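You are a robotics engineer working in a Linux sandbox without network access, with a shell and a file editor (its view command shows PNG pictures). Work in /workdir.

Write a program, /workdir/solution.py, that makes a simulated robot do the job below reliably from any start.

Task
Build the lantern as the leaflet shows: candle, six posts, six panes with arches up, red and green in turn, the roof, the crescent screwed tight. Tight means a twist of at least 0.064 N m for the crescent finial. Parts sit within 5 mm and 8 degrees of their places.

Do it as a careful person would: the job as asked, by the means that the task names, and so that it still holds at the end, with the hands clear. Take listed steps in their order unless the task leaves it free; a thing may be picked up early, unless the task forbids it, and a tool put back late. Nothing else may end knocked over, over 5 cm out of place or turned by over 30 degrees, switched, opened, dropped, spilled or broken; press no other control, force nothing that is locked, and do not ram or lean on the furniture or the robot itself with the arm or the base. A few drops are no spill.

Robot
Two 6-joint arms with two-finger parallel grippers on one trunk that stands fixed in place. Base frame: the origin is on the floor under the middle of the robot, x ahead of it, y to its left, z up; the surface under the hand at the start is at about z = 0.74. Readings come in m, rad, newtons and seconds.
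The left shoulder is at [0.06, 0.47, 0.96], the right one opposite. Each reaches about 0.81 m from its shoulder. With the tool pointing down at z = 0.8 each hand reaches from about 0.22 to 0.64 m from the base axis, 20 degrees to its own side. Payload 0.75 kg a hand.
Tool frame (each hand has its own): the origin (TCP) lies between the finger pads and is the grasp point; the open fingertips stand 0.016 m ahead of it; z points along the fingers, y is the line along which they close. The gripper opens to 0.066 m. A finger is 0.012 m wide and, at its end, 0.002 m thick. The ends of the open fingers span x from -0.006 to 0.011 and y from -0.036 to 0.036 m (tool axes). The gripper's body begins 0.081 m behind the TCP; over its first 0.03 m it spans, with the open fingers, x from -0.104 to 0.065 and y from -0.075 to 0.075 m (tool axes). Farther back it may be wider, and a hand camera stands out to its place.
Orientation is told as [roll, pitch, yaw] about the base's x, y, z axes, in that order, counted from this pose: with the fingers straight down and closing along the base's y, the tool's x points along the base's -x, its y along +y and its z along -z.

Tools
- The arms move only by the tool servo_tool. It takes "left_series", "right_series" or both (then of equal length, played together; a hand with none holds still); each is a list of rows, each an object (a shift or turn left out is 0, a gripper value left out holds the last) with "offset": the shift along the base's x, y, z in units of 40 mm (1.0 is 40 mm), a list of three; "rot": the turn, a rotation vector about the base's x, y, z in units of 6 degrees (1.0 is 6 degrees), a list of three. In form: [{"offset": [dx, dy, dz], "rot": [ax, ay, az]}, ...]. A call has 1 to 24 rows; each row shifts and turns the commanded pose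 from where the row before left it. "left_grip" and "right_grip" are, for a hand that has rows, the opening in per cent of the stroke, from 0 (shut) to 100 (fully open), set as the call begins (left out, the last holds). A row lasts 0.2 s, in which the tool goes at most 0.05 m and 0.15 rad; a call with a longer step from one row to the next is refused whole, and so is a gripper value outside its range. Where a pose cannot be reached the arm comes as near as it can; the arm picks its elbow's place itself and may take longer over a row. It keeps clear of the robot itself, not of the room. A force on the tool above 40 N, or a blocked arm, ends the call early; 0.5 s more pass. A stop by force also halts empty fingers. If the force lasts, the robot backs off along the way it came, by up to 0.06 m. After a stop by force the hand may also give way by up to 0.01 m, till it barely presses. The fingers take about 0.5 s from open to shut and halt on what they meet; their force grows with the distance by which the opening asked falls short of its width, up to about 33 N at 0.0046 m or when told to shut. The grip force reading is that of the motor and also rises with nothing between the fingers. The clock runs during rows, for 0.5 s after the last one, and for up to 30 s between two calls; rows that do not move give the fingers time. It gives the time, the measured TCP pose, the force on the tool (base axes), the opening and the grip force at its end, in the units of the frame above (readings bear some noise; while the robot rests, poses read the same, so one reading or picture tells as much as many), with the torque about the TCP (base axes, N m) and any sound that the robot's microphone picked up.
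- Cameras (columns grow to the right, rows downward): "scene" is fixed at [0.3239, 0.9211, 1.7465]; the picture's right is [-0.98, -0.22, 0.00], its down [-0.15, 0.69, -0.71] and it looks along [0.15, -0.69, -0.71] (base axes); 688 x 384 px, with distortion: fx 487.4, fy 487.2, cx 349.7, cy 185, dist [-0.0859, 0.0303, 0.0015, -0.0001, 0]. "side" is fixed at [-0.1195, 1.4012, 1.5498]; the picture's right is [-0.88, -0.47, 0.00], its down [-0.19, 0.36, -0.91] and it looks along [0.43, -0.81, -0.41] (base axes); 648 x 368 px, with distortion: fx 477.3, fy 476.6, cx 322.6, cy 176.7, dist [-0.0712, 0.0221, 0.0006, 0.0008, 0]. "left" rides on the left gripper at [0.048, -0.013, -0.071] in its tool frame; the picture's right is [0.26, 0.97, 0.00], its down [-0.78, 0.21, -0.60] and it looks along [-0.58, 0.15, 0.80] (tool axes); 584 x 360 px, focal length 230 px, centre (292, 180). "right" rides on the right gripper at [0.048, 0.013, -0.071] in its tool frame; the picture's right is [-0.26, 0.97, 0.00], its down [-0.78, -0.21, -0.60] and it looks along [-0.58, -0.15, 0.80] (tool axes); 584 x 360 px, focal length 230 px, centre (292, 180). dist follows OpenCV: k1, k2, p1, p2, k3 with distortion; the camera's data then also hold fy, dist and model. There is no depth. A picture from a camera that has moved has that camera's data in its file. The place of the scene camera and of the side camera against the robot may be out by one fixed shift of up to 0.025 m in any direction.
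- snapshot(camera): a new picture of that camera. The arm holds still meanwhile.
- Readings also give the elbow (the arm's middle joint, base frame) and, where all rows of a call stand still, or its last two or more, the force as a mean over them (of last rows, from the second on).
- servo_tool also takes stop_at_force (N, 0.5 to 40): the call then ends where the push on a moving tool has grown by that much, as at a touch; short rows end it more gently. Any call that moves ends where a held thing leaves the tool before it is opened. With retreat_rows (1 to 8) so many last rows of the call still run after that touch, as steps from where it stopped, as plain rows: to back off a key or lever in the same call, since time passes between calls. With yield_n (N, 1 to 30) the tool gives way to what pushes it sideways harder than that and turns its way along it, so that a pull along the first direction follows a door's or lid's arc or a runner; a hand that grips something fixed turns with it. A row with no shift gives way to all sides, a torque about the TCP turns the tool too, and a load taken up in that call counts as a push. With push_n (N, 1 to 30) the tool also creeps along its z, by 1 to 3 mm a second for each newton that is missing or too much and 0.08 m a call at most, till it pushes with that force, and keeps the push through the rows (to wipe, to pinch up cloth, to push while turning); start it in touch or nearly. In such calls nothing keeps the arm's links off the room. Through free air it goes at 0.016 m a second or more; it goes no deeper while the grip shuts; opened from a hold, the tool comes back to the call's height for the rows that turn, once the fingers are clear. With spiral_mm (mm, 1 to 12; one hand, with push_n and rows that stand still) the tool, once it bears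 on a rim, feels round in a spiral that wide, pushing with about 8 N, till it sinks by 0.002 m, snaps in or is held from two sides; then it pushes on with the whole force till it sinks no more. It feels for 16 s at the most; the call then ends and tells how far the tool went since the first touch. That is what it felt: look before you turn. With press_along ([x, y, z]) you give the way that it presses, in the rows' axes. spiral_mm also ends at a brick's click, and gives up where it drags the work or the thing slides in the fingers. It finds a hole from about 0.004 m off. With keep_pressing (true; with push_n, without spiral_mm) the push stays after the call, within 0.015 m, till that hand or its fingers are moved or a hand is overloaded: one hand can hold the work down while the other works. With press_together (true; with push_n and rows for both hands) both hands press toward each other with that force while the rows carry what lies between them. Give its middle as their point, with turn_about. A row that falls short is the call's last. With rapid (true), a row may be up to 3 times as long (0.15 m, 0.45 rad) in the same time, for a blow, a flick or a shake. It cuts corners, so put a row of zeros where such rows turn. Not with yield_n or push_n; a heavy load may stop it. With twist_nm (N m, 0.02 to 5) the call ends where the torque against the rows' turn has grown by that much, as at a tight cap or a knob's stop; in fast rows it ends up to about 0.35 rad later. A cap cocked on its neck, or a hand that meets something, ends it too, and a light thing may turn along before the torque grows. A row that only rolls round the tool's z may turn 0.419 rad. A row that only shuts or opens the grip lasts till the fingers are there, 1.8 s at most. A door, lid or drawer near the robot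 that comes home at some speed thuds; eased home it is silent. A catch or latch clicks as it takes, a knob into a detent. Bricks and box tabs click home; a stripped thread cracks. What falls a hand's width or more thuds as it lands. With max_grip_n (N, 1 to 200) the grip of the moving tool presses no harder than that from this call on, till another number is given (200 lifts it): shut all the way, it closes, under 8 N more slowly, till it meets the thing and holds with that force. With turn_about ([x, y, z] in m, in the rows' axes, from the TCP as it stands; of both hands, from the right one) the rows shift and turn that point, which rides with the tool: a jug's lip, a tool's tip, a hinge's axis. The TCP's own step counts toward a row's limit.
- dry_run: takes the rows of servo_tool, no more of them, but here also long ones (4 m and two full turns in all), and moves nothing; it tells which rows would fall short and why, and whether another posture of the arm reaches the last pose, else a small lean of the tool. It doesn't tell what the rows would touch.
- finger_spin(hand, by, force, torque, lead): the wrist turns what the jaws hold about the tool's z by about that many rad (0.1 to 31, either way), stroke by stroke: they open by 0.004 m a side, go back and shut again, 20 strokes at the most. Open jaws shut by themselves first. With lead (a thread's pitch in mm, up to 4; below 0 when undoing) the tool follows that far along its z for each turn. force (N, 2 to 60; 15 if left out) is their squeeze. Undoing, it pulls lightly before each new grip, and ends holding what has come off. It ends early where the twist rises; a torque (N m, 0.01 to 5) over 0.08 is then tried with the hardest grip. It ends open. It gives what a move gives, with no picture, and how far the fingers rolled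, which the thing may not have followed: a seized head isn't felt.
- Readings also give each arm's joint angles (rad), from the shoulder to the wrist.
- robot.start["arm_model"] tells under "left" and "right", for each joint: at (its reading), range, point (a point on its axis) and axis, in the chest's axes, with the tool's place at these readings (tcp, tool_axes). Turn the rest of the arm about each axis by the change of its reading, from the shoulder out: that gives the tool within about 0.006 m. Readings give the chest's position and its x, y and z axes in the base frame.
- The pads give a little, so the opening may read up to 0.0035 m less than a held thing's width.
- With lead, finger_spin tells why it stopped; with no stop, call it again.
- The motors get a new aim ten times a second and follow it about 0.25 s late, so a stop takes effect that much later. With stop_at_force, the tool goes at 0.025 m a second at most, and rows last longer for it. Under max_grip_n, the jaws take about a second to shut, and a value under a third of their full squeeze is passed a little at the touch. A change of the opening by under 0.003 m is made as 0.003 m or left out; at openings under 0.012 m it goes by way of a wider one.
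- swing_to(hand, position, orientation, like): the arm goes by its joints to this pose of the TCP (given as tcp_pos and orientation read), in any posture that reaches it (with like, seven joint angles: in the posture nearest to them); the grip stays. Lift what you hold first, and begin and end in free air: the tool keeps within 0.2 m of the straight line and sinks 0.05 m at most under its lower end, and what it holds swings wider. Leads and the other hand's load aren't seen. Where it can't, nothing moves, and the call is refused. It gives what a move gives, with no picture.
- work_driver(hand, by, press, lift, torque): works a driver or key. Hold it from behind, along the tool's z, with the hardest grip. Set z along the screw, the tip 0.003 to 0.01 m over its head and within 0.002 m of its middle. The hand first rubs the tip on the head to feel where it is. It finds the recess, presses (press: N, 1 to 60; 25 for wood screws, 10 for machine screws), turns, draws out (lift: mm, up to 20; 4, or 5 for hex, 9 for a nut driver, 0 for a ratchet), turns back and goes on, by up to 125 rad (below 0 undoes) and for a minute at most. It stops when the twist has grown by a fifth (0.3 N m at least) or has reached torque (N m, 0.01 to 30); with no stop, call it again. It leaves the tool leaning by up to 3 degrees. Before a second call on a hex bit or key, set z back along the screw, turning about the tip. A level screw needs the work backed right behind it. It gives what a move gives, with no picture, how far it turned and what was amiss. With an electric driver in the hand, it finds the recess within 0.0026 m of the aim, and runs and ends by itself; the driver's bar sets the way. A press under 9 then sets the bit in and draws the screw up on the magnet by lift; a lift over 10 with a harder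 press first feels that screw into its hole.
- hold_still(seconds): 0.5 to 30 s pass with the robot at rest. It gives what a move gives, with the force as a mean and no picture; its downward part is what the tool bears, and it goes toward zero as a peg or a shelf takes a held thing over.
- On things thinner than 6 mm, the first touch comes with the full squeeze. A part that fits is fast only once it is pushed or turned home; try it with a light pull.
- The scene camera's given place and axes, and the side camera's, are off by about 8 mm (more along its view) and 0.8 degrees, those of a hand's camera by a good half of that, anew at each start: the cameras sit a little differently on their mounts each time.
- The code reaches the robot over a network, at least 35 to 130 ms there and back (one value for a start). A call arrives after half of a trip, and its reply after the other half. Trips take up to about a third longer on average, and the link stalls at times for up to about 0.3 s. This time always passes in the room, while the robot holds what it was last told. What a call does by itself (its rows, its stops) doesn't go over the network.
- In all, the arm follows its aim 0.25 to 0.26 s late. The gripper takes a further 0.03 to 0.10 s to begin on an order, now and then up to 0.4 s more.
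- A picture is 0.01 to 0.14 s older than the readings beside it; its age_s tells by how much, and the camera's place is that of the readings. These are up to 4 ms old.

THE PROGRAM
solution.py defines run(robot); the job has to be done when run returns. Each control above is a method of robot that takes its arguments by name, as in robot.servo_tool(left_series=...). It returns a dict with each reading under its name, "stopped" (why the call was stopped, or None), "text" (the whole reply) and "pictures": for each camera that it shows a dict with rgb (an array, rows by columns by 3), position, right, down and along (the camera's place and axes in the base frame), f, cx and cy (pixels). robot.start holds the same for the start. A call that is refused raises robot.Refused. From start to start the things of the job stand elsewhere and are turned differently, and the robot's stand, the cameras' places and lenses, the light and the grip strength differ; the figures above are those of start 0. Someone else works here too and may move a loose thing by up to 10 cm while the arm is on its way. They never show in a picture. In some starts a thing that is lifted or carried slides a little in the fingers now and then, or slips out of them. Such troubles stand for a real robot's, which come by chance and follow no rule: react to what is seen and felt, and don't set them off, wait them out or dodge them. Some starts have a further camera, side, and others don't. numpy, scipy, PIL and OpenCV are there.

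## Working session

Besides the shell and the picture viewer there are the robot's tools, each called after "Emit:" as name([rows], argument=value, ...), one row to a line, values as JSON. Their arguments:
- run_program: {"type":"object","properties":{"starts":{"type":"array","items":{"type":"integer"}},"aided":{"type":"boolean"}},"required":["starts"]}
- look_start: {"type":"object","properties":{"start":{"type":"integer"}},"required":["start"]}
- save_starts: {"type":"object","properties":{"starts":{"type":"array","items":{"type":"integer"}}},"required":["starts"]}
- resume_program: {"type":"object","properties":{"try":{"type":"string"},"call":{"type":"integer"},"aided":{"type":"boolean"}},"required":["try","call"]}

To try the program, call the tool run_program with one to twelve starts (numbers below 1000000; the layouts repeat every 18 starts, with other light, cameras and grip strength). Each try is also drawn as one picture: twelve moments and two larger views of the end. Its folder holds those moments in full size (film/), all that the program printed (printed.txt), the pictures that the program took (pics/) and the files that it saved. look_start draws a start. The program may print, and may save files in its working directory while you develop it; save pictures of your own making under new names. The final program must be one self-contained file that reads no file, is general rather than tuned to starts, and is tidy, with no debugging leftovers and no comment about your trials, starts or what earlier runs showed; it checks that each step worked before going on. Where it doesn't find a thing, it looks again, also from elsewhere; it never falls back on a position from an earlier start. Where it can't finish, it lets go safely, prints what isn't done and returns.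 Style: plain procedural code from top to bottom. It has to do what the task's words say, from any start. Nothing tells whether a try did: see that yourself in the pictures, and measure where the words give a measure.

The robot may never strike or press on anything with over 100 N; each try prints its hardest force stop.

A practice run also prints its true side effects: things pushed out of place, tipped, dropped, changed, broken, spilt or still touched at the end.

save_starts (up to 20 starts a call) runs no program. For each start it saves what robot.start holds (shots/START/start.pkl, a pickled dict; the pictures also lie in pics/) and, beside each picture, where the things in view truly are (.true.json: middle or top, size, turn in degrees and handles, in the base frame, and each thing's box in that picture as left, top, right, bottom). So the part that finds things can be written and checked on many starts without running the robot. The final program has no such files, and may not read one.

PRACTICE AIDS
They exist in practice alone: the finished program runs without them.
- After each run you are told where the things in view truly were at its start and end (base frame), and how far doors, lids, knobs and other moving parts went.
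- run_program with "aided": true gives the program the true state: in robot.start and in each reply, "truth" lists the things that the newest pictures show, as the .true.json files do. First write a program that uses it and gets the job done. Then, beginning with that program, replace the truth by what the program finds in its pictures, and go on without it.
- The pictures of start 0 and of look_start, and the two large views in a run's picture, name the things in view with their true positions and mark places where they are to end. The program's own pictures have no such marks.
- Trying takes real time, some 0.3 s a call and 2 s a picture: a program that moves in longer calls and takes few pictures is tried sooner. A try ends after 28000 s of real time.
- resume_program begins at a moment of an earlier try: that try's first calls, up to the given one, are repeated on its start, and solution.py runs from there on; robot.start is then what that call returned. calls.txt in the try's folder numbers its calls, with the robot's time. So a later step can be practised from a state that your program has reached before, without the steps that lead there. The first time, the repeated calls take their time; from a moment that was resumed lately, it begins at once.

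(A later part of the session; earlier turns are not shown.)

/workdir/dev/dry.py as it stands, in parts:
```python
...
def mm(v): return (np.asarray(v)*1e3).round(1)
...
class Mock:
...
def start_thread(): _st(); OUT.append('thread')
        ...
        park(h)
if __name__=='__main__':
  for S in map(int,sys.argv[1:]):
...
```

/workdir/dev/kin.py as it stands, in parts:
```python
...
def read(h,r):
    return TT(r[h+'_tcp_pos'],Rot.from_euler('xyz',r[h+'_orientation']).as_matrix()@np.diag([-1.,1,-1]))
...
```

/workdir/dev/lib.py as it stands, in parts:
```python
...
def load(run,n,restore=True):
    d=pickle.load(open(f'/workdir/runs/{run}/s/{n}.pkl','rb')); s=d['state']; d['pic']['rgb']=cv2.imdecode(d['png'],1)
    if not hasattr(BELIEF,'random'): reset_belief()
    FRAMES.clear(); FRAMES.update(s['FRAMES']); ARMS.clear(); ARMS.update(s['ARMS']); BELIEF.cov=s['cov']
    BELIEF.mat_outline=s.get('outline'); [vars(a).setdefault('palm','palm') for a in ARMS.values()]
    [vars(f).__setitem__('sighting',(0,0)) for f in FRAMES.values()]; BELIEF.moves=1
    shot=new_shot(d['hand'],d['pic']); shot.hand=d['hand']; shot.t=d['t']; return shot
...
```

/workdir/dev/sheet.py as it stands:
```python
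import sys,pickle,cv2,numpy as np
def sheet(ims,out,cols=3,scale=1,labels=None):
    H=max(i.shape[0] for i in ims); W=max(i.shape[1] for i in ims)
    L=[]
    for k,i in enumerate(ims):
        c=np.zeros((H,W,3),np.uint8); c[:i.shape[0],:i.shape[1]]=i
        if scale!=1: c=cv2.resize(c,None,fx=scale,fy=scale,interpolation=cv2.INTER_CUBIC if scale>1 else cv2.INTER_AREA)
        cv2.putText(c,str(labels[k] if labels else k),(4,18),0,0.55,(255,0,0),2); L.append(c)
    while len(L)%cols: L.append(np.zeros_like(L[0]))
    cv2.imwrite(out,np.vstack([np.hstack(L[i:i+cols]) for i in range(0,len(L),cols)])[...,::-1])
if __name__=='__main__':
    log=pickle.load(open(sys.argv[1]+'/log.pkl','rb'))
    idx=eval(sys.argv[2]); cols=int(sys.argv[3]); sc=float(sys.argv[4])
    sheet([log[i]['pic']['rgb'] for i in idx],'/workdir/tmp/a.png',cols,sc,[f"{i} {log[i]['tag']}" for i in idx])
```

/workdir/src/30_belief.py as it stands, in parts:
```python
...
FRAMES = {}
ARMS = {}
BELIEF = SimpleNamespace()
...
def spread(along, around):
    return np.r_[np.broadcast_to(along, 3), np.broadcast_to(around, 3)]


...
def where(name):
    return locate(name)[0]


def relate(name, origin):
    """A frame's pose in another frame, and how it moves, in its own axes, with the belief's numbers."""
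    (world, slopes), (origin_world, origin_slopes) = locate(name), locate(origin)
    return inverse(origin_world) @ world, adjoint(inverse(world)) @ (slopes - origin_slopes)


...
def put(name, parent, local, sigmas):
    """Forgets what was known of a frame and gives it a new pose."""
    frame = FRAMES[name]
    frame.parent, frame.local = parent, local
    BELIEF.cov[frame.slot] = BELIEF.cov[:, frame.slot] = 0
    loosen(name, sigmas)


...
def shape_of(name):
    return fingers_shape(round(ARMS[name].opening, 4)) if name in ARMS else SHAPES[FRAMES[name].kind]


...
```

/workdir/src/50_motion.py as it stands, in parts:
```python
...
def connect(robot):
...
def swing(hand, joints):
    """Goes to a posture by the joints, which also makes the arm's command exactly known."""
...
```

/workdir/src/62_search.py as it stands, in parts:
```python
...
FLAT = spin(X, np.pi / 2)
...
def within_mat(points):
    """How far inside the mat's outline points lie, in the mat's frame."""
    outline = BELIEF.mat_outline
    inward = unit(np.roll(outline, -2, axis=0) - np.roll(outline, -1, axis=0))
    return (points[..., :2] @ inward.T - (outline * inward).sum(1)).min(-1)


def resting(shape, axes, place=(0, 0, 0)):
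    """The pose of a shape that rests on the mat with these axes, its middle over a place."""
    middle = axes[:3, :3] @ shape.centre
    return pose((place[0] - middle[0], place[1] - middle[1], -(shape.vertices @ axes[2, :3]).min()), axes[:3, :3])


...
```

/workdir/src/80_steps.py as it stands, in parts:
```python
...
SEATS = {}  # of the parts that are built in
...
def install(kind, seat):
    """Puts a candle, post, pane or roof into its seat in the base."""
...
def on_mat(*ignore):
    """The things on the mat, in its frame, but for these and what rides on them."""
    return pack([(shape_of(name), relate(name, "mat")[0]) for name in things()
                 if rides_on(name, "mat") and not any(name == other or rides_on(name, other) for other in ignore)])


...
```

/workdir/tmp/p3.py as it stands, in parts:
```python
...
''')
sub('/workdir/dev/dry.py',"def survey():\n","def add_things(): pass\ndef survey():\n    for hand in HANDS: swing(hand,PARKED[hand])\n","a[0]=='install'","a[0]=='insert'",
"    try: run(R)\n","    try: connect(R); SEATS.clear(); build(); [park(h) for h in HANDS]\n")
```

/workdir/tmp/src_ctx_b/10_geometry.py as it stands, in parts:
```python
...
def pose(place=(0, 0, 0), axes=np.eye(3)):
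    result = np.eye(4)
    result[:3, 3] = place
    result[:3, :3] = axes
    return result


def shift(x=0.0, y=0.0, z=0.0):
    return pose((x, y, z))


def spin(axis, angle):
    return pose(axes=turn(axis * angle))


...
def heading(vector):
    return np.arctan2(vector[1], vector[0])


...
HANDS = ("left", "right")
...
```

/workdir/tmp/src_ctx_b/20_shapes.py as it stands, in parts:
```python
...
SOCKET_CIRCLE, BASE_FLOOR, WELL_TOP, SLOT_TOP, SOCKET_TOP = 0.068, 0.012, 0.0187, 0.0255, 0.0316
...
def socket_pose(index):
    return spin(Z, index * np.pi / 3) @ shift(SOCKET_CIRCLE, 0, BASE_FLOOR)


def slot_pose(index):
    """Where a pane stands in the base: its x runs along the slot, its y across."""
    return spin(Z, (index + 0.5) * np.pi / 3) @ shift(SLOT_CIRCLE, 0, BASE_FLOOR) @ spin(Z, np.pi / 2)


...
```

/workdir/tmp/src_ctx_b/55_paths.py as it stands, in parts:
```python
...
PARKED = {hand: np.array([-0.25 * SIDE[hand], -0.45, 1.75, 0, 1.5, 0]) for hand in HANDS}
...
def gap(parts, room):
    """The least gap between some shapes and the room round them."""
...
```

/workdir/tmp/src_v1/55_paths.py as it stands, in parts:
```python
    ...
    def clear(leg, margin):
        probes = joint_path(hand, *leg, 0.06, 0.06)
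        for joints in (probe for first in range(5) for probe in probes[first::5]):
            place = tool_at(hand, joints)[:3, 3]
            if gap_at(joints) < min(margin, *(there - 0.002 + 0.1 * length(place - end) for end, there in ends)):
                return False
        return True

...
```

```bash
cd /workdir; sed -n 130,217p src/40_vision.py; cat src/62_search.py
```

```text
    rows = np.arange(len(slopes)) * len(grid)
    tries, width = np.zeros((1, len(strengths))), 1.0
    for blur in (4, 3, 2.2, 1.6, 1.2, 0.9, 0.7):
        if blur > reach / 2:
            continue
        near = np.exp(-0.5 * np.square((grid - places[:, :, None].astype(np.float32)) / blur))
        reward = np.log1p(6 * (worth[:, :, None].astype(np.float32) * near).max(1))
        reward[:, [0, -1]] = 0
        for _ in range(2):
            jumps = BELIEF.random.normal(size=(400, len(strengths))) * width * BELIEF.random.uniform(0.2, 1, (400, 1))
            tries = np.vstack([tries, tries[BELIEF.random.integers(len(tries), size=400)] + jumps])
            cells = np.clip(((tries.astype(np.float32) @ effect.T + reach) * 4 + 0.5).astype(np.int32), 0, len(grid) - 1)
            scores = reward.ravel()[rows + cells].sum(1) - 1.5 * np.square(tries).sum(1)
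            tries = tries[np.argsort(-scores)[:30]]
            width = np.minimum(0.7, 0.8 * blur / np.maximum(strengths, 1e-9))
    return root @ directions.T @ tries[0]


def fit_shape(shot, shape, expected, cov, blockers):
    """Fits a shape near its expected pose in the camera's frame; None if too little of it is in view."""
    prior = np.linalg.inv(cov + 1e-12 * np.eye(6))
    seen, reach = expected, None
    while reach != 3:
        edges = visible_edges(shot, shape, seen, blockers)
        slopes = edges.slopes
        if len(slopes) < 12:
            return None
        scatter = np.sqrt(np.mean(((slopes @ cov) * slopes).sum(1)))
        reach = int(np.clip(2 + 3 * scatter, 5, 24)) if reach is None else 6 if reach > 9 else 3
        places, worth = edge_peaks(shot, edges, reach)
        so_far, step = to_step(inverse(expected) @ seen), np.zeros(6)
        if reach > 3:
            window = np.linalg.inv(prior + slopes.T @ slopes / len(slopes) / (reach / 2) ** 2)
            step = search_step(slopes, places, worth, window, reach)
        for blur in (1, 1, 0.8, 0.7, 0.7, 0.7):
            likely = worth * np.exp(-0.5 * np.square((places - (slopes @ step)[:, None]) / blur))
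            gaps = places[np.arange(len(places)), likely.argmax(1)]
            trust = likely.max(1) / (likely.max(1) + 0.1)
            weight = slopes.T @ (trust[:, None] * slopes)
            step = np.linalg.solve(weight + prior, slopes.T @ (trust * gaps) - prior @ so_far)
        seen = seen @ from_step(step)
    return SimpleNamespace(seen=seen, edges=edges, trust=trust, gaps=gaps - slopes @ step, quality=trust.mean(), weight=weight,
                           pull=slopes.T @ (trust * (gaps + slopes @ so_far)), step=so_far + step,
                           surprise=np.sqrt((so_far + step) @ prior @ (so_far + step)))


def fit_floor(name):
    """The covariance that no fit gets below: a shape is only so true, and a held thing gives in the pads."""
    frame = FRAMES[name]
    give = adjoint(inverse(frame.local)) * (0, 0.0002, 0, 0.006, 0, 0.006) * (frame.parent in HANDS)
    return np.diag(np.square(spread(0.0001, 0.001))) + give @ give.T


def fit_thing(shot, name, moved=0.0):
    """Fits a thing where the belief expects it, allowing for it having moved by about so much."""
    cov = doubt(name, shot.camera) + fit_floor(name) + (slack(name, moved) if moved else 0)
    return fit_shape(shot, shape_of(name), relate(name, shot.camera)[0], cov, obstacles(shot, name))


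def accept(shot, name, fit):
    floor = np.linalg.inv(np.eye(6) + fit.weight @ fit_floor(name))
    learn(name, shot.camera, floor @ fit.weight, floor @ fit.pull)


def merit(fit):
    """A fit's quality, less something for resting on few points or lying far from what was expected."""
    return 0.0 if fit is None else fit.quality - 2 / len(fit.trust) - 0.02 * max(0, fit.surprise - 3) ** 2


def see(shot, name):
    """Corrects the belief by a shot, if the thing shows in it at or near its expected place.

    A poorer view than one taken at the same time cannot claim that the thing has moved.
    """
    fit, nudged = fit_thing(shot, name), fit_thing(shot, name, NUDGE)
    time, points = FRAMES[name].sighting
    if nudged and (shot.time, len(nudged.trust)) > (time, 0.8 * points) and merit(nudged) - 0.04 - 4 / len(nudged.trust) > merit(fit):
        fit = nudged
    log_fit(shot, name, fit, fit is nudged)
    if merit(fit) < GOOD_FIT:
        return False
    if fit is nudged:
        slacken(name, NUDGE)
    accept(shot, name, fit)
    FRAMES[name].sighting = max((time, points), (shot.time, len(fit.trust)))
    return True


# ---------------------------------------------------------------- searching the mat
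# Pictures are laid on a map of the table, in the mat's frame. Where none of them shows the
# blue mat, something stands on it; footprints are matched there and checked by a fit.

CELL = 0.003
CELLS = np.stack(np.meshgrid(np.arange(-0.3, 0.35, CELL), np.arange(-0.6, 0.65, CELL), [0.0], indexing="ij"), -1)[:, :, 0]
# Where a hand looks: x and y to its own side, distance, lean and roll.
OVERVIEWS = [(0.48, 0.05, 0.40, 0.3, 0), (0.50, 0.05, 0.38, 0.45, 1.3), (0.44, 0.1, 0.38, 0.4, 2.6),
             (0.44, 0.27, 0.42, 0.1, 0), (0.48, 0.12, 0.38, 0.45, -1.3), (0.56, 0.25, 0.40, 0.35, 0)]
MORE_OVERVIEWS = [(0.32, 0.02, 0.38, 0.1, 0.5), (0.58, 0.05, 0.38, 0.55, 0.6), (0.36, 0.2, 0.38, 0.3, 2.6),
                  (0.58, 0.2, 0.36, 0.6, 2.2), (0.5, 0.42, 0.4, 0.2, 0.8), (0.32, 0.38, 0.4, 0.0, -1.5)]
FLAT = spin(X, np.pi / 2)
UPRIGHT = np.eye(4)
# How a thing can rest on the mat, and how often it then looks the same in a full turn.
ATTITUDES = {"base": [(UPRIGHT, 6)], "roof": [(UPRIGHT, 6)], "post rack": [(UPRIGHT, 2)], "pane rack": [(UPRIGHT, 2)],
             "candle": [(UPRIGHT, 12), (FLAT, 1)], "crescent": [(UPRIGHT, 2), (spin(X, 1.868), 1)]}
SUPPORTS = ("base", "post rack", "pane rack")
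SURE_FIT = 0.6
PANES = [f"pane {index}" for index in range(6)]


def overview(hand, x, y, distance, lean, roll):
    point = np.array([x, y * SIDE[hand], where("mat")[2, 3]])
    return joints_for(hand, viewpoint(hand, point, distance, tool_axes(heading(point - SHOULDER[hand]), lean, roll * SIDE[hand])))


def tints_of(image):
    """How blue rather than red, and how green, each pixel is; shade changes that little."""
    red, green, blue = np.moveaxis(image, 2, 0)
    return np.dstack([blue - red, green - (blue + red) / 2]) / (blue + red + 0.3)[..., None]


def lay_out(shot):
    """Notes where a shot was taken from, and which cells it shows as mat (1) and as something else (-1)."""
    mount = FRAMES[shot.camera].local
    shot.mat = inverse(tool_at(shot.hand, shot.joints) @ mount) @ where("mat")
    shot.fingers = [(fingers_shape(FULL_OPENING), inverse(mount), 0.002)]
    points = apply(shot.mat, CELLS)
    pixels = np.clip(project(shot, points), -1, 9999).astype(np.float32)
    colours = cv2.remap(cv2.GaussianBlur(shot.image, (0, 0), 0.8), pixels, None, cv2.INTER_LINEAR)
    tints, shown = tints_of(colours), in_picture(shot, points, 2)
    shown[shown] = unhidden(points[shown], shot.fingers)
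    of_mat = np.median(tints[shown & (tints[..., 0] >= np.percentile(tints[shown, 0], 88))], axis=0)
    shot.cells = np.where(length(tints - of_mat) < 0.024, 1, -1 * (colours[..., :2].max(2) > 0.3)) * shown
    return shot


def cell_of(points):
    """Map coordinates as OpenCV draws them: column, then row."""
    return np.round((points - CELLS[0, 0])[..., 1::-1] / CELL).astype(np.int32)


def footprint(points, size):
    return cv2.fillConvexPoly(np.zeros(size, np.uint8), cv2.convexHull(points), 1)


def floor_map(shots):
    """1 where something unknown stands on the mat, -1 on the bare mat, and 0 where nothing is to be found."""
    cells = np.array([shot.cells for shot in shots])
    bare = cv2.morphologyEx(((cells == 1).sum(0) > 0.25 * (cells == -1).sum(0)).astype(np.uint8), cv2.MORPH_OPEN, np.ones((3, 3)))
    _, labels, sizes, _ = cv2.connectedComponentsWithStats(bare)
    bare = (labels > 0) & (sizes[labels, 4] > 0.1 * sizes[1:, 4].max(initial=0))
    if not bare.any():
        return np.zeros(bare.shape, np.float32), None
    outline = cv2.boxPoints(cv2.minAreaRect(np.argwhere(bare)[:, ::-1].astype(np.float32)))
    floor = np.where(bare, -1, (cells == -1).any(0)) * footprint(outline.astype(np.int32), bare.shape)
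    for name in things():
        if FRAMES[name].parent == "mat":
            floor[footprint(cell_of(apply(FRAMES[name].local, shape_of(name).vertices)), bare.shape) > 0] = -0.3
    return floor.astype(np.float32), CELLS[0, 0, :2] + CELL * outline[:, ::-1]


def within_mat(points):
    """How far inside the mat's outline points lie, in the mat's frame."""
    outline = BELIEF.mat_outline
    inward = unit(np.roll(outline, -2, axis=0) - np.roll(outline, -1, axis=0))
    return (points[..., :2] @ inward.T - (outline * inward).sum(1)).min(-1)


def resting(shape, axes, place=(0, 0, 0)):
    """The pose of a shape that rests on the mat with these axes, its middle over a place."""
    middle = axes[:3, :3] @ shape.centre
    return pose((place[0] - middle[0], place[1] - middle[1], -(shape.vertices @ axes[2, :3]).min()), axes[:3, :3])


def candidates(shape, attitude, symmetry, floor):
    """The poses on the mat at which a shape's footprint suits the map best: a few turns at each of a few places."""
    found, reach, period = [], int(shape.radius / CELL) + 6, 2 * np.pi / symmetry
    for yaw in np.linspace(0, period, 1 + int(period * max(shape.radius / 0.012, 3)), endpoint=False):
        rest = resting(shape, spin(Z, yaw) @ attitude)
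        inside = np.zeros((2 * reach + 1,) * 2, np.uint8)
        for _, vertices in shape.solids:
            inside |= footprint(np.round(apply(rest, vertices)[:, 1::-1] / CELL).astype(np.int32) + reach, inside.shape)
        rim = cv2.dilate(inside, np.ones((11, 11))) - cv2.dilate(inside, np.ones((3, 3)))
        scores = cv2.filter2D(floor, -1, inside / inside.sum() - 0.7 * rim / rim.sum(), borderType=cv2.BORDER_CONSTANT)
        peaks = (scores == cv2.dilate(scores, np.ones((9, 9)))) & (scores > 0.3)
        found += [(score, place, rest) for score, place in zip(scores[peaks], CELLS[peaks])]
    chosen, turns = [], 10 if shape.radius < 0.04 else 3
    for _, place, rest in sorted(found, key=lambda option: -option[0]):
        if len(chosen) < 4 * turns and sum(length(place - old) < 0.03 for old, _ in chosen) < turns:
            chosen.append((place, rest))
    return [pose(place) @ rest for place, rest in chosen]


def try_place(name, place, shots, sigmas):
    """Fits a thing near a pose on the mat, in the shots that show it best: the merit, and the best shot and fit."""
    shape, views = shape_of(name), []
    root = adjoint(inverse(place) @ pose(apply(place, shape.centre))) * sigmas
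    for shot in shots:
        blockers = shot.fingers + [(other, shot.mat @ local, 0.001) for other, local in load_of("mat")]
        points = apply(shot.mat @ place, shape.cloud[::1 + len(shape.cloud) // 60])
        share = unhidden(points[in_picture(shot, points)], blockers).sum() / len(points)
        if share > 0.6 and length(points.mean(0)) < 0.35 + 4 * shape.radius:
            riders = [(rider, shot.mat @ place @ local, 0.002) for rider, local in load_of(name)]
            views.append((share ** 2 / length(points.mean(0)), shot, blockers + riders))
    fits = [(shot, fit_shape(shot, shape, shot.mat @ place, root @ root.T, blockers))
            for _, shot, blockers in sorted(views, key=lambda view: -view[0])[:2]]
    return (np.mean([merit(fit) for _, fit in fits]), *max(fits, key=lambda option: merit(option[1]))) if fits else (0, None, None)


def detect(name, shots, loose=1):
    """Fits a thing that is not on the map yet: the best merit, and the poses in its shot's camera and on the mat."""
    shape, floor, best = shape_of(name), floor_map(shots)[0], (0, None, None)
    sigmas = spread((0.006, 0.006, 0.002 * loose), (0.007 * loose, 0.007 * loose, 0.005 / shape.radius))
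    for attitude, symmetry in ATTITUDES[FRAMES[name].kind]:
        for place in candidates(shape, spin(Z, heading(where(name)[:3, 0]) - np.pi / symmetry) @ attitude, symmetry, floor):
            worth, shot, fit = try_place(name, place, shots, sigmas)
            if worth > best[0]:
                found, eye = inverse(shot.mat) @ fit.seen, inverse(shot.mat)[:3, 3]
                rest = resting(shape, spin(Z, heading((found @ inverse(attitude))[:3, 0])) @ attitude)
                ray = apply(found, shape.centre) - eye
                best = (worth, fit.seen, resting(shape, rest, eye + ray * (apply(rest, shape.centre)[2] - eye[2]) / ray[2]))
    note("detect", name, best[0])
    return best


def put_on_mat(name, place, size):
    put(name, "mat", place, spread(0.0002, 0.002 if place[2, 2] > 0.99 else 0.02))
    slacken(name, size)


def redness(name, shots):
    """How much redder than green a pane's faces look."""
    colours = [np.zeros((0, 3))]
    for shot in shots:
        seen = shot.mat @ relate(name, "mat")[0]
        points = apply(seen, np.array([[x, 0, z] for x in (-0.012, 0.012) for z in (0.03, 0.04, 0.05, 0.08, 0.1)]))
        others = [(shape_of(other), shot.mat @ relate(other, "mat")[0], 0.004) for other in things() if other != name]
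        clear = in_picture(shot, points) & unhidden(points, shot.fingers + others)
        if clear.any() and abs(seen[:3, 1] @ unit(points[0])) > 0.3:
            colours.append(sample(shot.image, project(shot, points[clear])[None])[0])
    colours = np.vstack(colours)
    return np.median(colours[:, 0] - colours[:, 1]) if len(colours) else 0.0


def take_overview(hand, view):
    travel(hand, overview(hand, *view), FULL_OPENING)
    return take_shot(hand)


def sight_base(shot):
    """Looks for the base all over a shot whose arm is not yet known to be true; tells whether it is there."""
    frame = FRAMES["base"]
    parent, frame.parent = frame.parent, None
    worth, seen, place = detect("base", [lay_out(shot)], loose=5)
    frame.parent = parent
    if worth < SURE_FIT:
        return False
    if parent is None:
        put_on_mat("base", place, 0.02)
    expected = relate("base", shot.camera)[0]
    seen = max((seen @ same for same in SAME_LOOK["base"]), key=lambda option: np.trace(option[:3, :3].T @ expected[:3, :3]))
    assume("base", shot.camera, seen, spread(0.003, 0.02))
    return True


def calibrate(hand):
    """Learns an arm's errors from the base and its own fingers, as seen in all overviews; returns those shots."""
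    shots, sightings = [], 0
    for index, view in enumerate(OVERVIEWS + MORE_OVERVIEWS):
        if index >= len(OVERVIEWS) and sightings >= 3:
            break
        shots.append(take_overview(hand, view))
        if index % 3 == 0:
            see(shots[-1], hand)
        if sightings or sight_base(shots[-1]):
            sightings += see(shots[-1], "base")
    park(hand)
    if not sightings:
        raise Trouble(f"the {hand} hand's camera does not find the base")
    return shots


def search(name, shots=()):
    """Finds a thing anywhere on the mat: in these shots, or else in new ones from more and more places."""
    kind, last, shots = FRAMES[name].kind, where(name)[:3, 3], list(shots)
    attach(name, None)
    hands = sorted((hand for hand in HANDS if not held_by(hand)), key=lambda hand: length(last - SHOULDER[hand]))
    rounds = [(hand, views[first:first + 3]) for views in (OVERVIEWS, MORE_OVERVIEWS) for hand in hands for first in (0, 3)]
    for hand, views in [(None, [])] * bool(shots) + rounds:
        shots += [lay_out(take_overview(hand, view)) for view in views]
        worth, _, place = detect(name, shots)
        if worth > SURE_FIT:
            put_on_mat(name, place, 0.003)
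            return
    raise Trouble(f"the {kind} is nowhere to be seen")


def add_things():
    """Gives each thing a frame; where those on the mat lie is not known yet."""
    for name in ("base", "roof", "post rack", "pane rack", "candle", "crescent"):
        add_frame(name, None, np.eye(4), np.zeros(6), name)
    for index, pane in enumerate(PANES):
        add_frame(f"post {index}", "post rack", POST_PLACES[index], spread((0.0005, 0.0005, 0.0002), (0.025, 0.025, 0.02)), "post")
        add_frame(pane, "pane rack", PANE_PLACES[index], spread((0.0007, 0.0005, 0.0002), (0.03, 0.005, 0.02)), "green pane")


def survey():
    """Looks over the mat with both hands and finds all things."""
    for hand in HANDS:
        swing(hand, PARKED[hand])
    shots = [shot for hand in HANDS for shot in calibrate(hand)]
    shots = [lay_out(shot) for shot in shots]
    BELIEF.mat_outline = floor_map(shots)[1]
    for name in ("roof", "post rack", "pane rack"):
        search(name, shots)
    for rank, pane in enumerate(sorted(PANES, key=lambda pane: redness(pane, shots))):
        FRAMES[pane].kind = "green pane" if rank < 3 else "red pane"
    for name in ("candle", "crescent"):
        search(name, shots)
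    learn_tints(shots)
```

```bash
cd /workdir; cp -r src tmp/src_ctx_c0; cat > dev/strip.py <<'EOF'
"""Builds the final solution.py from src without the development calls, and lists unused names."""
import ast,glob,re,sys
s=''.join(open(f).read() for f in sorted(glob.glob('/workdir/src/[0-9]*.py'))).rstrip()+'\n'
drop=set(); lines=s.split('\n')
for n in ast.walk(ast.parse(s)):
    if isinstance(n,ast.Expr) and isinstance(n.value,ast.Call) and getattr(n.value.func,'id','') in('note','checkpoint','log_fit'): drop|=set(range(n.lineno,n.end_lineno+1))
    if isinstance(n,ast.Assign) and isinstance(n.value,ast.Call) and getattr(n.value.func,'id','')=='mm': drop|=set(range(n.lineno,n.end_lineno+1))
s='\n'.join(l for i,l in enumerate(lines,1) if i not in drop)
t=ast.parse(s); compile(s,'solution.py','exec')
import builtins
loads={n.id for n in ast.walk(t) if isinstance(n,ast.Name) and isinstance(n.ctx,ast.Load)}
top=set()
for n in t.body:
    if isinstance(n,(ast.FunctionDef,ast.ClassDef)): top.add(n.name)
    elif isinstance(n,(ast.Import,ast.ImportFrom)): top|={(a.asname or a.name).split('.')[0] for a in n.names}
    else: top|={m.id for x in getattr(n,'targets',[]) for m in ast.walk(x) if isinstance(m,ast.Name)}
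print('unused at top:',top-loads-{'run'})
for f in t.body:
    if isinstance(f,ast.FunctionDef):
        st={n.id for n in ast.walk(f) if isinstance(n,ast.Name) and isinstance(n.ctx,ast.Store)}|{n.arg for n in ast.walk(f) if isinstance(n,ast.arg)}|{n.name for n in ast.walk(f) if isinstance(n,(ast.FunctionDef,ast.ExceptHandler)) and n.name and n is not f}
        ld={n.id for n in ast.walk(f) if isinstance(n,ast.Name) and isinstance(n.ctx,ast.Load)}
        if st-ld-{'_'}: print(f.name,'unused',st-ld-{'_'})
        if ld-st-top-set(dir(builtins)): print(f.name,'UNDEFINED',ld-st-top-set(dir(builtins)))
        sh=(st&top)
        if sh and '-v' in sys.argv: print(f.name,'shadows',sh)
print(len(s.split('\n')),'lines; longest',max(map(len,s.split('\n'))))
open('/workdir/solution.py','w').write(s)
EOF
python3 dev/strip.py -v; (timeout 500 python3 dev/dry.py 12 13 14 > /tmp/a.txt 2>&1 &  timeout 500 python3 dev/dry.py 15 16 17 > /tmp/b.txt 2>&1; wait); cat /tmp/a.txt /tmp/b.txt
```

```text
unused at top: set()
add_edge shadows {'look'}
add_outline shadows {'look'}
add_circle shadows {'look'}
tool_axes shadows {'roll'}
overview shadows {'roll'}
attempt unused {'trouble'}
2474 lines; longest 147
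12 cpu 66 sim 696 shots 210 | caL0.6 e1.2 | [0.507, 0.617, 0.2] | poL0.4 e1.4 poL0.2 e1.2 poL0.2 e1.3 poL0.0 e1.4 poL0.0 e1.5 poL0.0 e1.6 | paR1.0 > e1.6 paR1.0 > e1.2 paR0.4 e1.0 paR0.4 e1.1 paR0.4 e1.1 paR0.4 e1.2 | roL0.2 e1.4 | crR0.3 > thread | |
13 cpu 62 sim 716 shots 214 | caL0.6 e1.2 | [0.505, 0.634, 0.17] | poL0.4 e1.4 poL0.2 e1.2 poL0.2 e1.4 poL0.0 e1.4 poL0.0 e1.5 poL0.0 e1.6 | paR1.0 > e1.6 paR1.0 > e1.8 paR0.6 e1.1 paR0.6 e1.2 paR0.4 e1.0 paR0.4 e1.1 | roL0.2 e1.4 | crR0.3 > thread | |
14 cpu 62 sim 726 shots 214 | caL0.6 e1.3 | [0.503, 0.658, 0.11] crL0.2 | poL0.2 e1.1 poL0.2 e1.2 poL0.2 e1.4 poL0.0 e1.4 poL0.0 e1.5 poL0.0 e1.6 | paR1.0 > e1.6 paR1.0 > e1.8 paR0.6 e0.9 paR0.6 e0.9 paR0.6 e1.0 paR0.6 e1.0 | roL0.2 e1.4 | crL0.0 thread | |
15 cpu 65 sim 696 shots 210 | caR0.6 e1.1 | [0.512, 0.612, 0.16] | poL0.4 e1.3 poL0.2 e1.2 poL0.2 e1.3 poL0.0 e1.3 poL0.0 e1.5 poL0.0 e1.6 | paR1.0 > e1.6 paR1.0 > e1.8 paR0.4 e1.0 paR0.4 e1.1 paR0.4 e1.2 paR0.4 e1.2 | roL0.2 e1.4 | crR0.3 > thread | |
16 cpu 65 sim 712 shots 210 | caR0.6 e1.2 | [0.506, 0.579, 0.31] | poL0.4 e1.4 poL0.2 e1.3 poL0.2 e1.3 poL0.0 e1.4 poL0.0 e1.5 poL0.0 e1.6 | paR1.0 > e1.7 paR1.0 > e1.3 paR0.4 e1.3 paR0.4 e1.3 paR0.2 e1.3 paR0.2 e1.3 | roL0.2 e1.4 | crR0.3 > thread | |
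17 cpu 61 sim 749 shots 213 | caL0.8 e1.0 | [0.537, 0.651, 0.18] | poL0.4 e1.2 poL0.4 e1.3 poL0.2 e1.2 poL0.2 e1.4 poL0.0 e1.4 poL0.0 e1.5 | paR1.0 > e1.4 paR1.0 > e1.7 paR0.6 e1.0 paR0.6 e1.0 paR0.6 e1.0 paR0.6 e1.1 | roL0.4 e1.5 | crR0.1 > thread | |
```

Emit:
run_program(starts=[228])

```text
start 228: the program ran to its end; ended at 1244 s after 982 calls; force stops 0; side effects: none; picture: runs/041_start228/film.png
truly, at the start (base frame, m): lantern base middle [0.521, 0.031, 0.768], turned -88.0 degrees; battery candle middle [0.384, 0.126, 0.785], turned 83.0 degrees; brass post middle [0.336, 0.315, 0.817], turned -88.0 degrees; red pane middle [0.387, -0.171, 0.816], turned -88.0 degrees; brass post middle [0.338, 0.255, 0.817], turned -88.0 degrees; green pane middle [0.462, -0.169, 0.816], turned -88.0 degrees; brass post middle [0.34, 0.195, 0.817], turned -88.0 degrees; red pane middle [0.537, -0.166, 0.816], turned -88.0 degrees; brass post middle [0.396, 0.317, 0.817], turned -88.0 degrees; green pane middle [0.39, -0.256, 0.816], turned -88.0 degrees; brass post middle [0.398, 0.257, 0.817], turned -88.0 degrees; red pane middle [0.465, -0.254, 0.816], turned -88.0 degrees; brass post middle [0.4, 0.197, 0.817], turned -88.0 degrees; green pane middle [0.54, -0.251, 0.816], turned -88.0 degrees; lantern roof middle [0.566, 0.256, 0.796], turned 155.0 degrees; crescent finial middle [0.473, -0.106, 0.761], turned -30.0 degrees
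truly, at the end (base frame, m): lantern base middle [0.37, 0.057, 0.768], turned -69.0 degrees; battery candle middle [0.369, 0.057, 0.797], turned -15.0 degrees; brass post middle [0.302, 0.068, 0.821], turned -100.0 degrees; red pane middle [0.323, 0.094, 0.82], turned -129.0 degrees; brass post middle [0.327, 0.004, 0.821], turned -123.0 degrees; green pane middle [0.415, 0.019, 0.82], turned -129.0 degrees; brass post middle [0.437, 0.046, 0.821], turned -34.0 degrees; red pane middle [0.36, -0.001, 0.82], turned 171.0 degrees; brass post middle [0.345, 0.121, 0.821], turned -105.0 degrees; green pane middle [0.379, 0.113, 0.82], turned -9.0 degrees; brass post middle [0.413, 0.11, 0.821], turned -97.0 degrees; red pane middle [0.424, 0.078, 0.82], turned -69.0 degrees; brass post middle [0.393, -0.006, 0.822], turned -107.0 degrees; green pane middle [0.314, 0.037, 0.82], turned -69.0 degrees; lantern roof middle [0.37, 0.057, 0.911], turned 111.0 degrees; crescent finial middle [0.37, 0.057, 0.972], turned -23.0 degrees
The lantern is built.
```

```bash
cd /workdir; ls runs | tail -3; cp solution.py tmp/solution_041.py; cat dev/lib.py; cat dev/e19.py; cat dev/c9.py | head -40
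```

```text
040_start220
040_start221
041_start228
"""development: load the source parts as one namespace"""
import glob,pickle,time,sys,os
for _f in sorted(glob.glob('/workdir/src/[0-9]*.py')): exec(compile(open(_f).read(),_f,'exec'))
np.set_printoptions(precision=4,suppress=True,linewidth=200)
sys.path.insert(0,'/workdir/dev')
from sheet import sheet
def rd(h,r): return pose(r[h+'_tcp_pos'],Rotation.from_euler('xyz',r[h+'_orientation']).as_matrix()@np.diag([-1.,1,-1]))
def campose(p):
    u,_,vt=np.linalg.svd(np.array([p['right'],p['down'],p['along']]).T); return pose(p['position'],u@vt)
def drawfit(shot,fits,n=450,box=None):
    E=[(f.edges,f.trust) if hasattr(f,'edges') else (f,np.ones(len(f.pixels))) for f in fits if f is not None]
    u=np.vstack([e.pixels for e,_ in E]+[np.zeros((0,2))])
    if box is None: box=np.r_[np.maximum(u.min(0)-8,0),np.minimum(u.max(0)+8,shot.size)] if len(u) else np.r_[0,0,shot.size]
    b=np.array(box).astype(int); im=shot.rgb[b[1]:b[3],b[0]:b[2]]; s=n/max(im.shape[:2]); im=cv2.resize(im,None,fx=s,fy=s,interpolation=cv2.INTER_CUBIC)
    for e,tr in E:
        for a,v,t in zip(e.pixels,e.normals,tr):
            c=(a-b[:2]+.5)*s-.5; d=np.array([-v[1],v[0]])*min(3,s*.7)
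            cv2.line(im,tuple(((c-d)*16).astype(int)),tuple(((c+d)*16).astype(int)),(255,0,255) if t>.4 else (0,255,255),1,cv2.LINE_AA,4)
    return im
def square(im,n=450):
    k=n/max(im.shape[:2]); return cv2.resize(im,None,fx=k,fy=k,interpolation=cv2.INTER_AREA if k<1 else cv2.INTER_CUBIC)
GAINS={}
def load(run,n,restore=True):
    d=pickle.load(open(f'/workdir/runs/{run}/s/{n}.pkl','rb')); s=d['state']; d['pic']['rgb']=cv2.imdecode(d['png'],1)
    if not hasattr(BELIEF,'random'): reset_belief()
    FRAMES.clear(); FRAMES.update(s['FRAMES']); ARMS.clear(); ARMS.update(s['ARMS']); BELIEF.cov=s['cov']
    BELIEF.mat_outline=s.get('outline'); [vars(a).setdefault('palm','palm') for a in ARMS.values()]
    [vars(f).__setitem__('sighting',(0,0)) for f in FRAMES.values()]; BELIEF.moves=1
    shot=new_shot(d['hand'],d['pic']); shot.hand=d['hand']; shot.t=d['t']; return shot
def state(path):
    reset_belief(); s=pickle.load(open(path,'rb')); FRAMES.clear(); FRAMES.update(s['FRAMES']); ARMS.update(s['ARMS']); BELIEF.cov=s['cov']; BELIEF.mat_outline=s.get('outline'); SEATS.update(s.get('SEATS',{})); [vars(f).__setitem__('sighting',(0,0)) for f in FRAMES.values()]; [vars(a).setdefault('palm','palm') for a in ARMS.values()]; LINK.lenses=pickle.load(open('/workdir/dev/lenses.pkl','rb')); return s
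def mm(v): return (np.asarray(v)*1e3).round(1)
def note(*a): print('   ',*a)
def wire(shot,shape,T,im,s=1,col=(0,255,0)):
    for _,e in shape.solids:
        lo,up=np.split(e,2)
        for a,b in zip(np.vstack([lo,lo,up]),np.vstack([up,np.roll(lo,1,0),np.roll(up,1,0)])):
            P=apply(T,np.linspace(a,b,30)); P=P[P[:,2]>.012]
            if len(P)>1: cv2.polylines(im,[(((project(shot,P)+.5)*s-.5)*16).astype(np.int32)],0,col,1,cv2.LINE_AA,4)
    return im
def log_fit(shot,name,fit,moved): pass
def collect(kind,step,*a):
    ARMED[kind]=int(_RNG.integers(3,24))
    try: step(*a); log('NOT DROPPED',kind); ARMED.pop(kind,0); return
    except Trouble as e: log('TROUBLE',e)
    name=next((held_by(h) for h in HANDS if held_by(h)),None)
    if name is None: ARMED.pop(kind,0); return
    hand=FRAMES[name].parent; set_grip(hand,0)
    if ARMS[hand].opening>.0007: raise Trouble('still held')
    put_on_mat(name,resting(shape_of(name),FLAT,apply(relate(name,'mat')[0],shape_of(name).centre)),0.05); attach(name,None); SEATS[name]=None
    point=apply(where(name),shape_of(name).centre); rec=dict(name=name,kind=kind,shots=[],truth=[],point=point)
    for k in range(5):
        with suppress(NoPath):
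            h,j=view_along(unit(turn(Z*2.4*k)@X*0.6-Z),point); travel(h,j,FULL_OPENING)
            if not held_by(OTHER[h]) and length(where(OTHER[h])[:2,3]-point[:2])<.25: park(OTHER[h])
            shot=take_shot(h); [see(shot,n) for n in ('base','roof','post rack','pane rack') if n in things()]
            rec['shots'].append((shot.n,inverse(where(shot.camera))@where('mat'))); rec['truth'].append(LINK.robot.truth)
    checkpoint('drop_'+kind.replace(' ','_')); _pk.dump(rec,open(f"drop_{kind.replace(' ','_')}.pkl",'wb'))
def run(robot):
    connect(_Rb(robot)); add_things(); SEATS.clear(); attempt(survey); s=start_no()
    if s%2: collect('candle',install,'candle',shift(z=BASE_FLOOR))
    else: attempt(install,'candle',shift(z=BASE_FLOOR))
    collect('post',install,'post',socket_pose(farthest_first(socket_pose,'left')[s%6]))
    collect('red pane',install,'red pane',slot_pose(s%6))
    collect('green pane',install,'green pane',slot_pose(s%6+3))
    if s%2==0:
        for i in range(3): attempt(install,'post',socket_pose(farthest_first(socket_pose,'left')[i])) if 0 else None
        collect('post',install,'post',socket_pose(farthest_first(socket_pose,'left')[(s+3)%6])) if 0 else None
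        collect('roof',install,'roof',ROOF_SEAT)
    for h in HANDS: park(h)
run=guarded(run)
"""where a hand was, relative to its last grip, at each slip-out"""
exec(open('/workdir/dev/lib.py').read())
import re
for f in sorted(glob.glob('/workdir/runs/'+sys.argv[1]+'*/log.txt')):
    L=open(f).read().split('\n')
    for i,l in enumerate(L):
        if 'STOPPED' in l and 'left the tool' in l:
            c=int(re.search(r'c(\d+)\]',l)[1]); g=[k for k in L[:i] if 'gripped' in k][-1]; cg=int(re.search(r'c(\d+)\]',g)[1]); nm=[k for k in L[:i] if 'at grip' in k][-1].split('at grip')[1].split('[')[0]
            if 'base' in nm: continue
            h='left' if 'left hand' in l else 'right'; S=[x.split() for x in open(f.replace('log','servo')) if x.split()[1]==h]
            P=[(int(w[0]),int(w[2]),arm_chain(h,np.array(w[3:9],float))[0][:3,3]) for w in S if cg<=int(w[0])<=c+1]
            print(f[14:-8],nm,re.search(r'row \d+',l)[0],'thud' if 'thud' in L[i+1] else '',[(a,n,(1e3*(p-P[0][2])).round().tolist()) for a,n,p in P[1:]])
```

View /workdir/runs/041_start228/film.png

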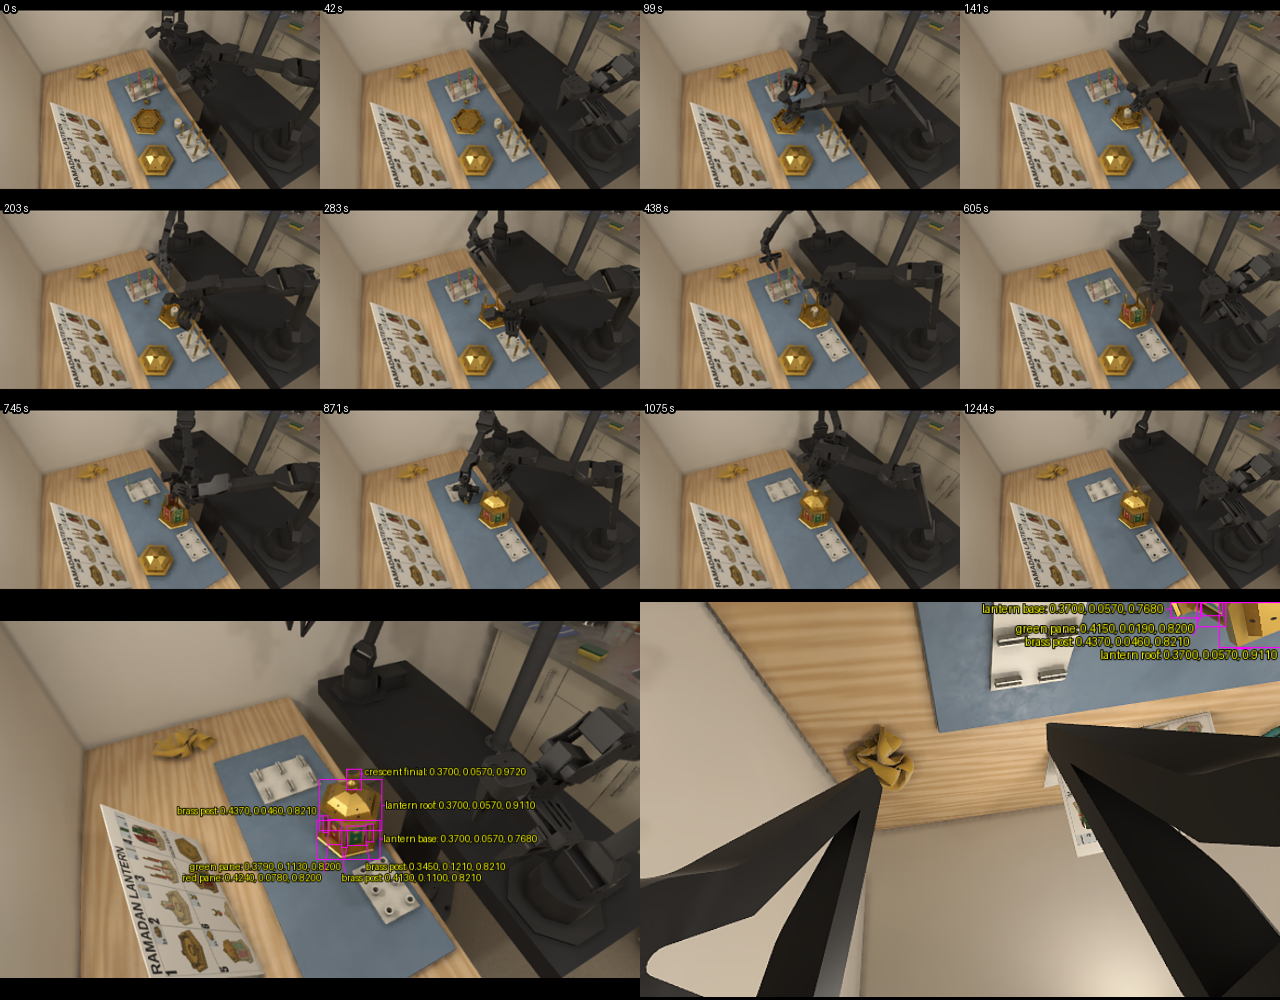

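```bash
cd /workdir; python3 dev/c9.py 03 | cut -c1-260; cat > dev/dry2.py <<'EOF'
"""dry2.py kind seeds... : a part that lies somewhere on the mat is built in, with the mock"""
src=open('/workdir/dev/dry.py').read(); exec(src[:src.index("if __name__")])
kind=sys.argv[1]
for seed in map(int,sys.argv[2:]):
    rng=np.random.default_rng(seed); S=198+seed%9; R=Mock(S%18); OUT.clear(); t=time.time(); SEATS.clear(); connect(R)
    s=pickle.load(open(f"/workdir/runs/039_start{S}/cp_{dict(post='base',pane='posts',candle='survey',crescent='roof')[kind]}.pkl",'rb'))
    FRAMES.clear(); FRAMES.update(s['FRAMES']); BELIEF.cov=s['cov']; BELIEF.mat_outline=s['outline']; SEATS.update(s['SEATS'])
    for h in HANDS: ARMS[h].offsets=s['ARMS'][h].offsets; swing(h,PARKED[h])
    name=dict(post='post 0',pane='pane 0').get(kind,kind); shape=shape_of(name); room=on_mat(name)
    a,b=FRAMES['base'].local[:3,3],relate(name,'mat')[0][:3,3]
    while 1:
        spot=a+(b-a)*rng.uniform(0,1.1)+rng.normal(0,.06,3)
        att=spin(X,1.868) if kind=='crescent' else FLAT@spin(Z,np.pi*rng.integers(2))
        T=resting(shape,spin(Z,rng.uniform(0,7))@att,spot)
        if within_mat(spot)>0 and gap([(shape,T)],room)>0: break
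    put(name,'mat',T,spread(.001,.01)); g=gap([(shape,T)],room)
    try:
        if kind=='crescent': start_thread()
        else: install(FRAMES[name].kind,dict(post=socket_pose(seed%6),pane=slot_pose(seed%6),candle=shift(z=BASE_FLOOR))[kind])
    except Trouble as e: OUT.append('FAILED '+str(e))
    print(seed,f'cpu {time.time()-t:.0f} at',mm((where('mat')@T@pose(shape.centre))[:2,3]),'yaw %.0f'%np.degrees(heading(T[:3,2])),'gap',mm(g),' '.join(OUT),flush=True)
EOF
(timeout 550 python3 dev/dry2.py post $(seq 0 23) > /tmp/a.txt 2>&1 &  timeout 550 python3 dev/dry2.py pane $(seq 0 23) > /tmp/b.txt 2>&1; wait); cat /tmp/a.txt /tmp/b.txt
```

```text
034_start29  candle  row 6  [(37, 5, [-1.0, 1.0, 27.0]), (40, 44, [4.0, -2.0, 81.0])]
039_start204  roof  row 6 thud [(853, 4, [-1.0, -1.0, 26.0]), (857, 14, [-59.0, -159.0, 173.0])]
039_start207  post 2  row 4  [(269, 4, [-0.0, 1.0, 29.0])]
039_start209  roof  row 6 thud [(690, 5, [-0.0, 0.0, 23.0]), (693, 14, [-50.0, 32.0, 173.0])]
0 cpu 4 at [564.7  80.2] yaw -45 gap 5.1 poL0.5 > e1.0
1 cpu 5 at [388.1 208.8] yaw -176 gap 7.2 poL0.2 > > e1.5
2 cpu 4 at [334.6 225.1] yaw -172 gap 27.4 poL0.3 > e1.2
3 cpu 4 at [436.2 119.7] yaw 87 gap 5.7 poL0.3 > e1.2
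4 cpu 3 at [484.2 289.2] yaw -61 gap 0.0 FAILED no grip on the post is within reach
5 cpu 4 at [330.7 184.5] yaw 172 gap 6.6 poL0.0 > e1.1
6 cpu 4 at [462.8  -6.4] yaw 42 gap 11.3 poR0.2 > e1.4
7 cpu 4 at [298.7 127.5] yaw -11 gap 1.7 FAILED no grip on the post is within reach
8 cpu 5 at [450.5 188.3] yaw 90 gap 14.2 poL0.5 > e1.2
9 cpu 4 at [545.5 226.7] yaw 132 gap 11.0 poL0.0 > e1.2
10 cpu 4 at [332.  216.6] yaw 86 gap 0.1 poL0.0 > e1.1
11 cpu 4 at [415.5 160.4] yaw -78 gap 6.6 poL0.0 > e1.3
12 cpu 4 at [463.4  14.6] yaw 105 gap 15.3 poL0.5 > e1.2
13 cpu 5 at [461.  129.7] yaw 113 gap 10.3 poL0.0 > e1.0
14 cpu 3 at [517.2  72.4] yaw 79 gap 17.3 poR0.8 e1.1
15 cpu 4 at [457.1 163.2] yaw -54 gap 1.2 poL0.0 > e1.2
16 cpu 5 at [277.3 126.4] yaw 177 gap 7.5 poL0.0 > e1.4
17 cpu 4 at [499.7 128.5] yaw 91 gap 30.0 poL0.3 > e1.2
18 cpu 4 at [551.5  95.1] yaw 120 gap 10.0 poL0.5 > e1.0
19 cpu 2 at [426.1 465.5] yaw 10 gap 8.0 FAILED no grip on the post is within reach
20 cpu 3 at [401.4 210.2] yaw -61 gap 3.9 poL0.0 > e1.2
21 cpu 4 at [273.3 131.8] yaw 173 gap 3.1 poL0.3 > e1.2
22 cpu 4 at [502.3 122.9] yaw 79 gap 12.7 poL0.3 > e1.2
23 cpu 3 at [373.2 176.7] yaw -168 gap 4.6 poL0.5 e1.0
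0 cpu 1 at [536.  -10.8] yaw 180 gap 1.7 FAILED no grip on the green pane is within reach
1 cpu 4 at [ 312.1 -126.6] yaw -113 gap 5.9 paR0.0 > e1.6
2 cpu 1 at [486.1  58.2] yaw -64 gap 12.2 FAILED no grip on the green pane is within reach
3 cpu 1 at [ 286.4 -186.7] yaw -109 gap 8.1 FAILED no grip on the green pane is within reach
4 cpu 3 at [ 294.8 -167.8] yaw -75 gap 10.0 paR0.7 e1.8
5 cpu 3 at [356.  -87.3] yaw -172 gap 6.1 paR0.3 > e1.0
6 cpu 4 at [ 324.1 -121. ] yaw -91 gap 7.7 paR0.3 > e1.3
7 cpu 1 at [ 268.  -221.6] yaw -98 gap 8.0 FAILED no grip on the green pane is within reach
8 cpu 4 at [ 330.5 -145.4] yaw 33 gap 1.4 paR0.2 > e1.5
9 cpu 4 at [ 369.6 -205.4] yaw 102 gap 13.7 paR0.2 > e1.2
10 cpu 3 at [ 333.9 -225.8] yaw -35 gap 14.0 paR0.0 > e1.1
11 cpu 4 at [ 275.3 -275.7] yaw -50 gap 30.0 paR0.2 > e1.1
12 cpu 4 at [465.4 -13.3] yaw 105 gap 1.7 paR0.5 > e1.3
13 cpu 3 at [ 437.8 -358.8] yaw -160 gap 27.7 paR0.0 > e1.4
14 cpu 4 at [ 327.4 -301.4] yaw 130 gap 28.3 paR0.0 > e1.5
15 cpu 1 at [416.5 -77.4] yaw 143 gap 3.1 FAILED no grip on the green pane is within reach
16 cpu 1 at [ 255.3 -374.6] yaw -168 gap 13.9 FAILED no grip on the green pane is within reach
17 cpu 1 at [390.1 -83.2] yaw 14 gap 5.8 FAILED no grip on the green pane is within reach
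18 cpu 1 at [558.7  -7. ] yaw 120 gap 7.0 FAILED no grip on the green pane is within reach
19 cpu 1 at [451.2   4.8] yaw -162 gap 0.1 FAILED no grip on the green pane is within reach
20 cpu 1 at [ 267.5 -139. ] yaw 92 gap 11.7 FAILED no grip on the green pane is within reach
21 cpu 5 at [ 277.6 -132.3] yaw -11 gap 2.6 paR0.0 > e1.2
22 cpu 5 at [504.2  96.9] yaw 79 gap 2.1 paL0.5 > > e1.1
23 cpu 3 at [ 389.8 -324.1] yaw -143 gap 1.4 paR0.3 > e1.0
```

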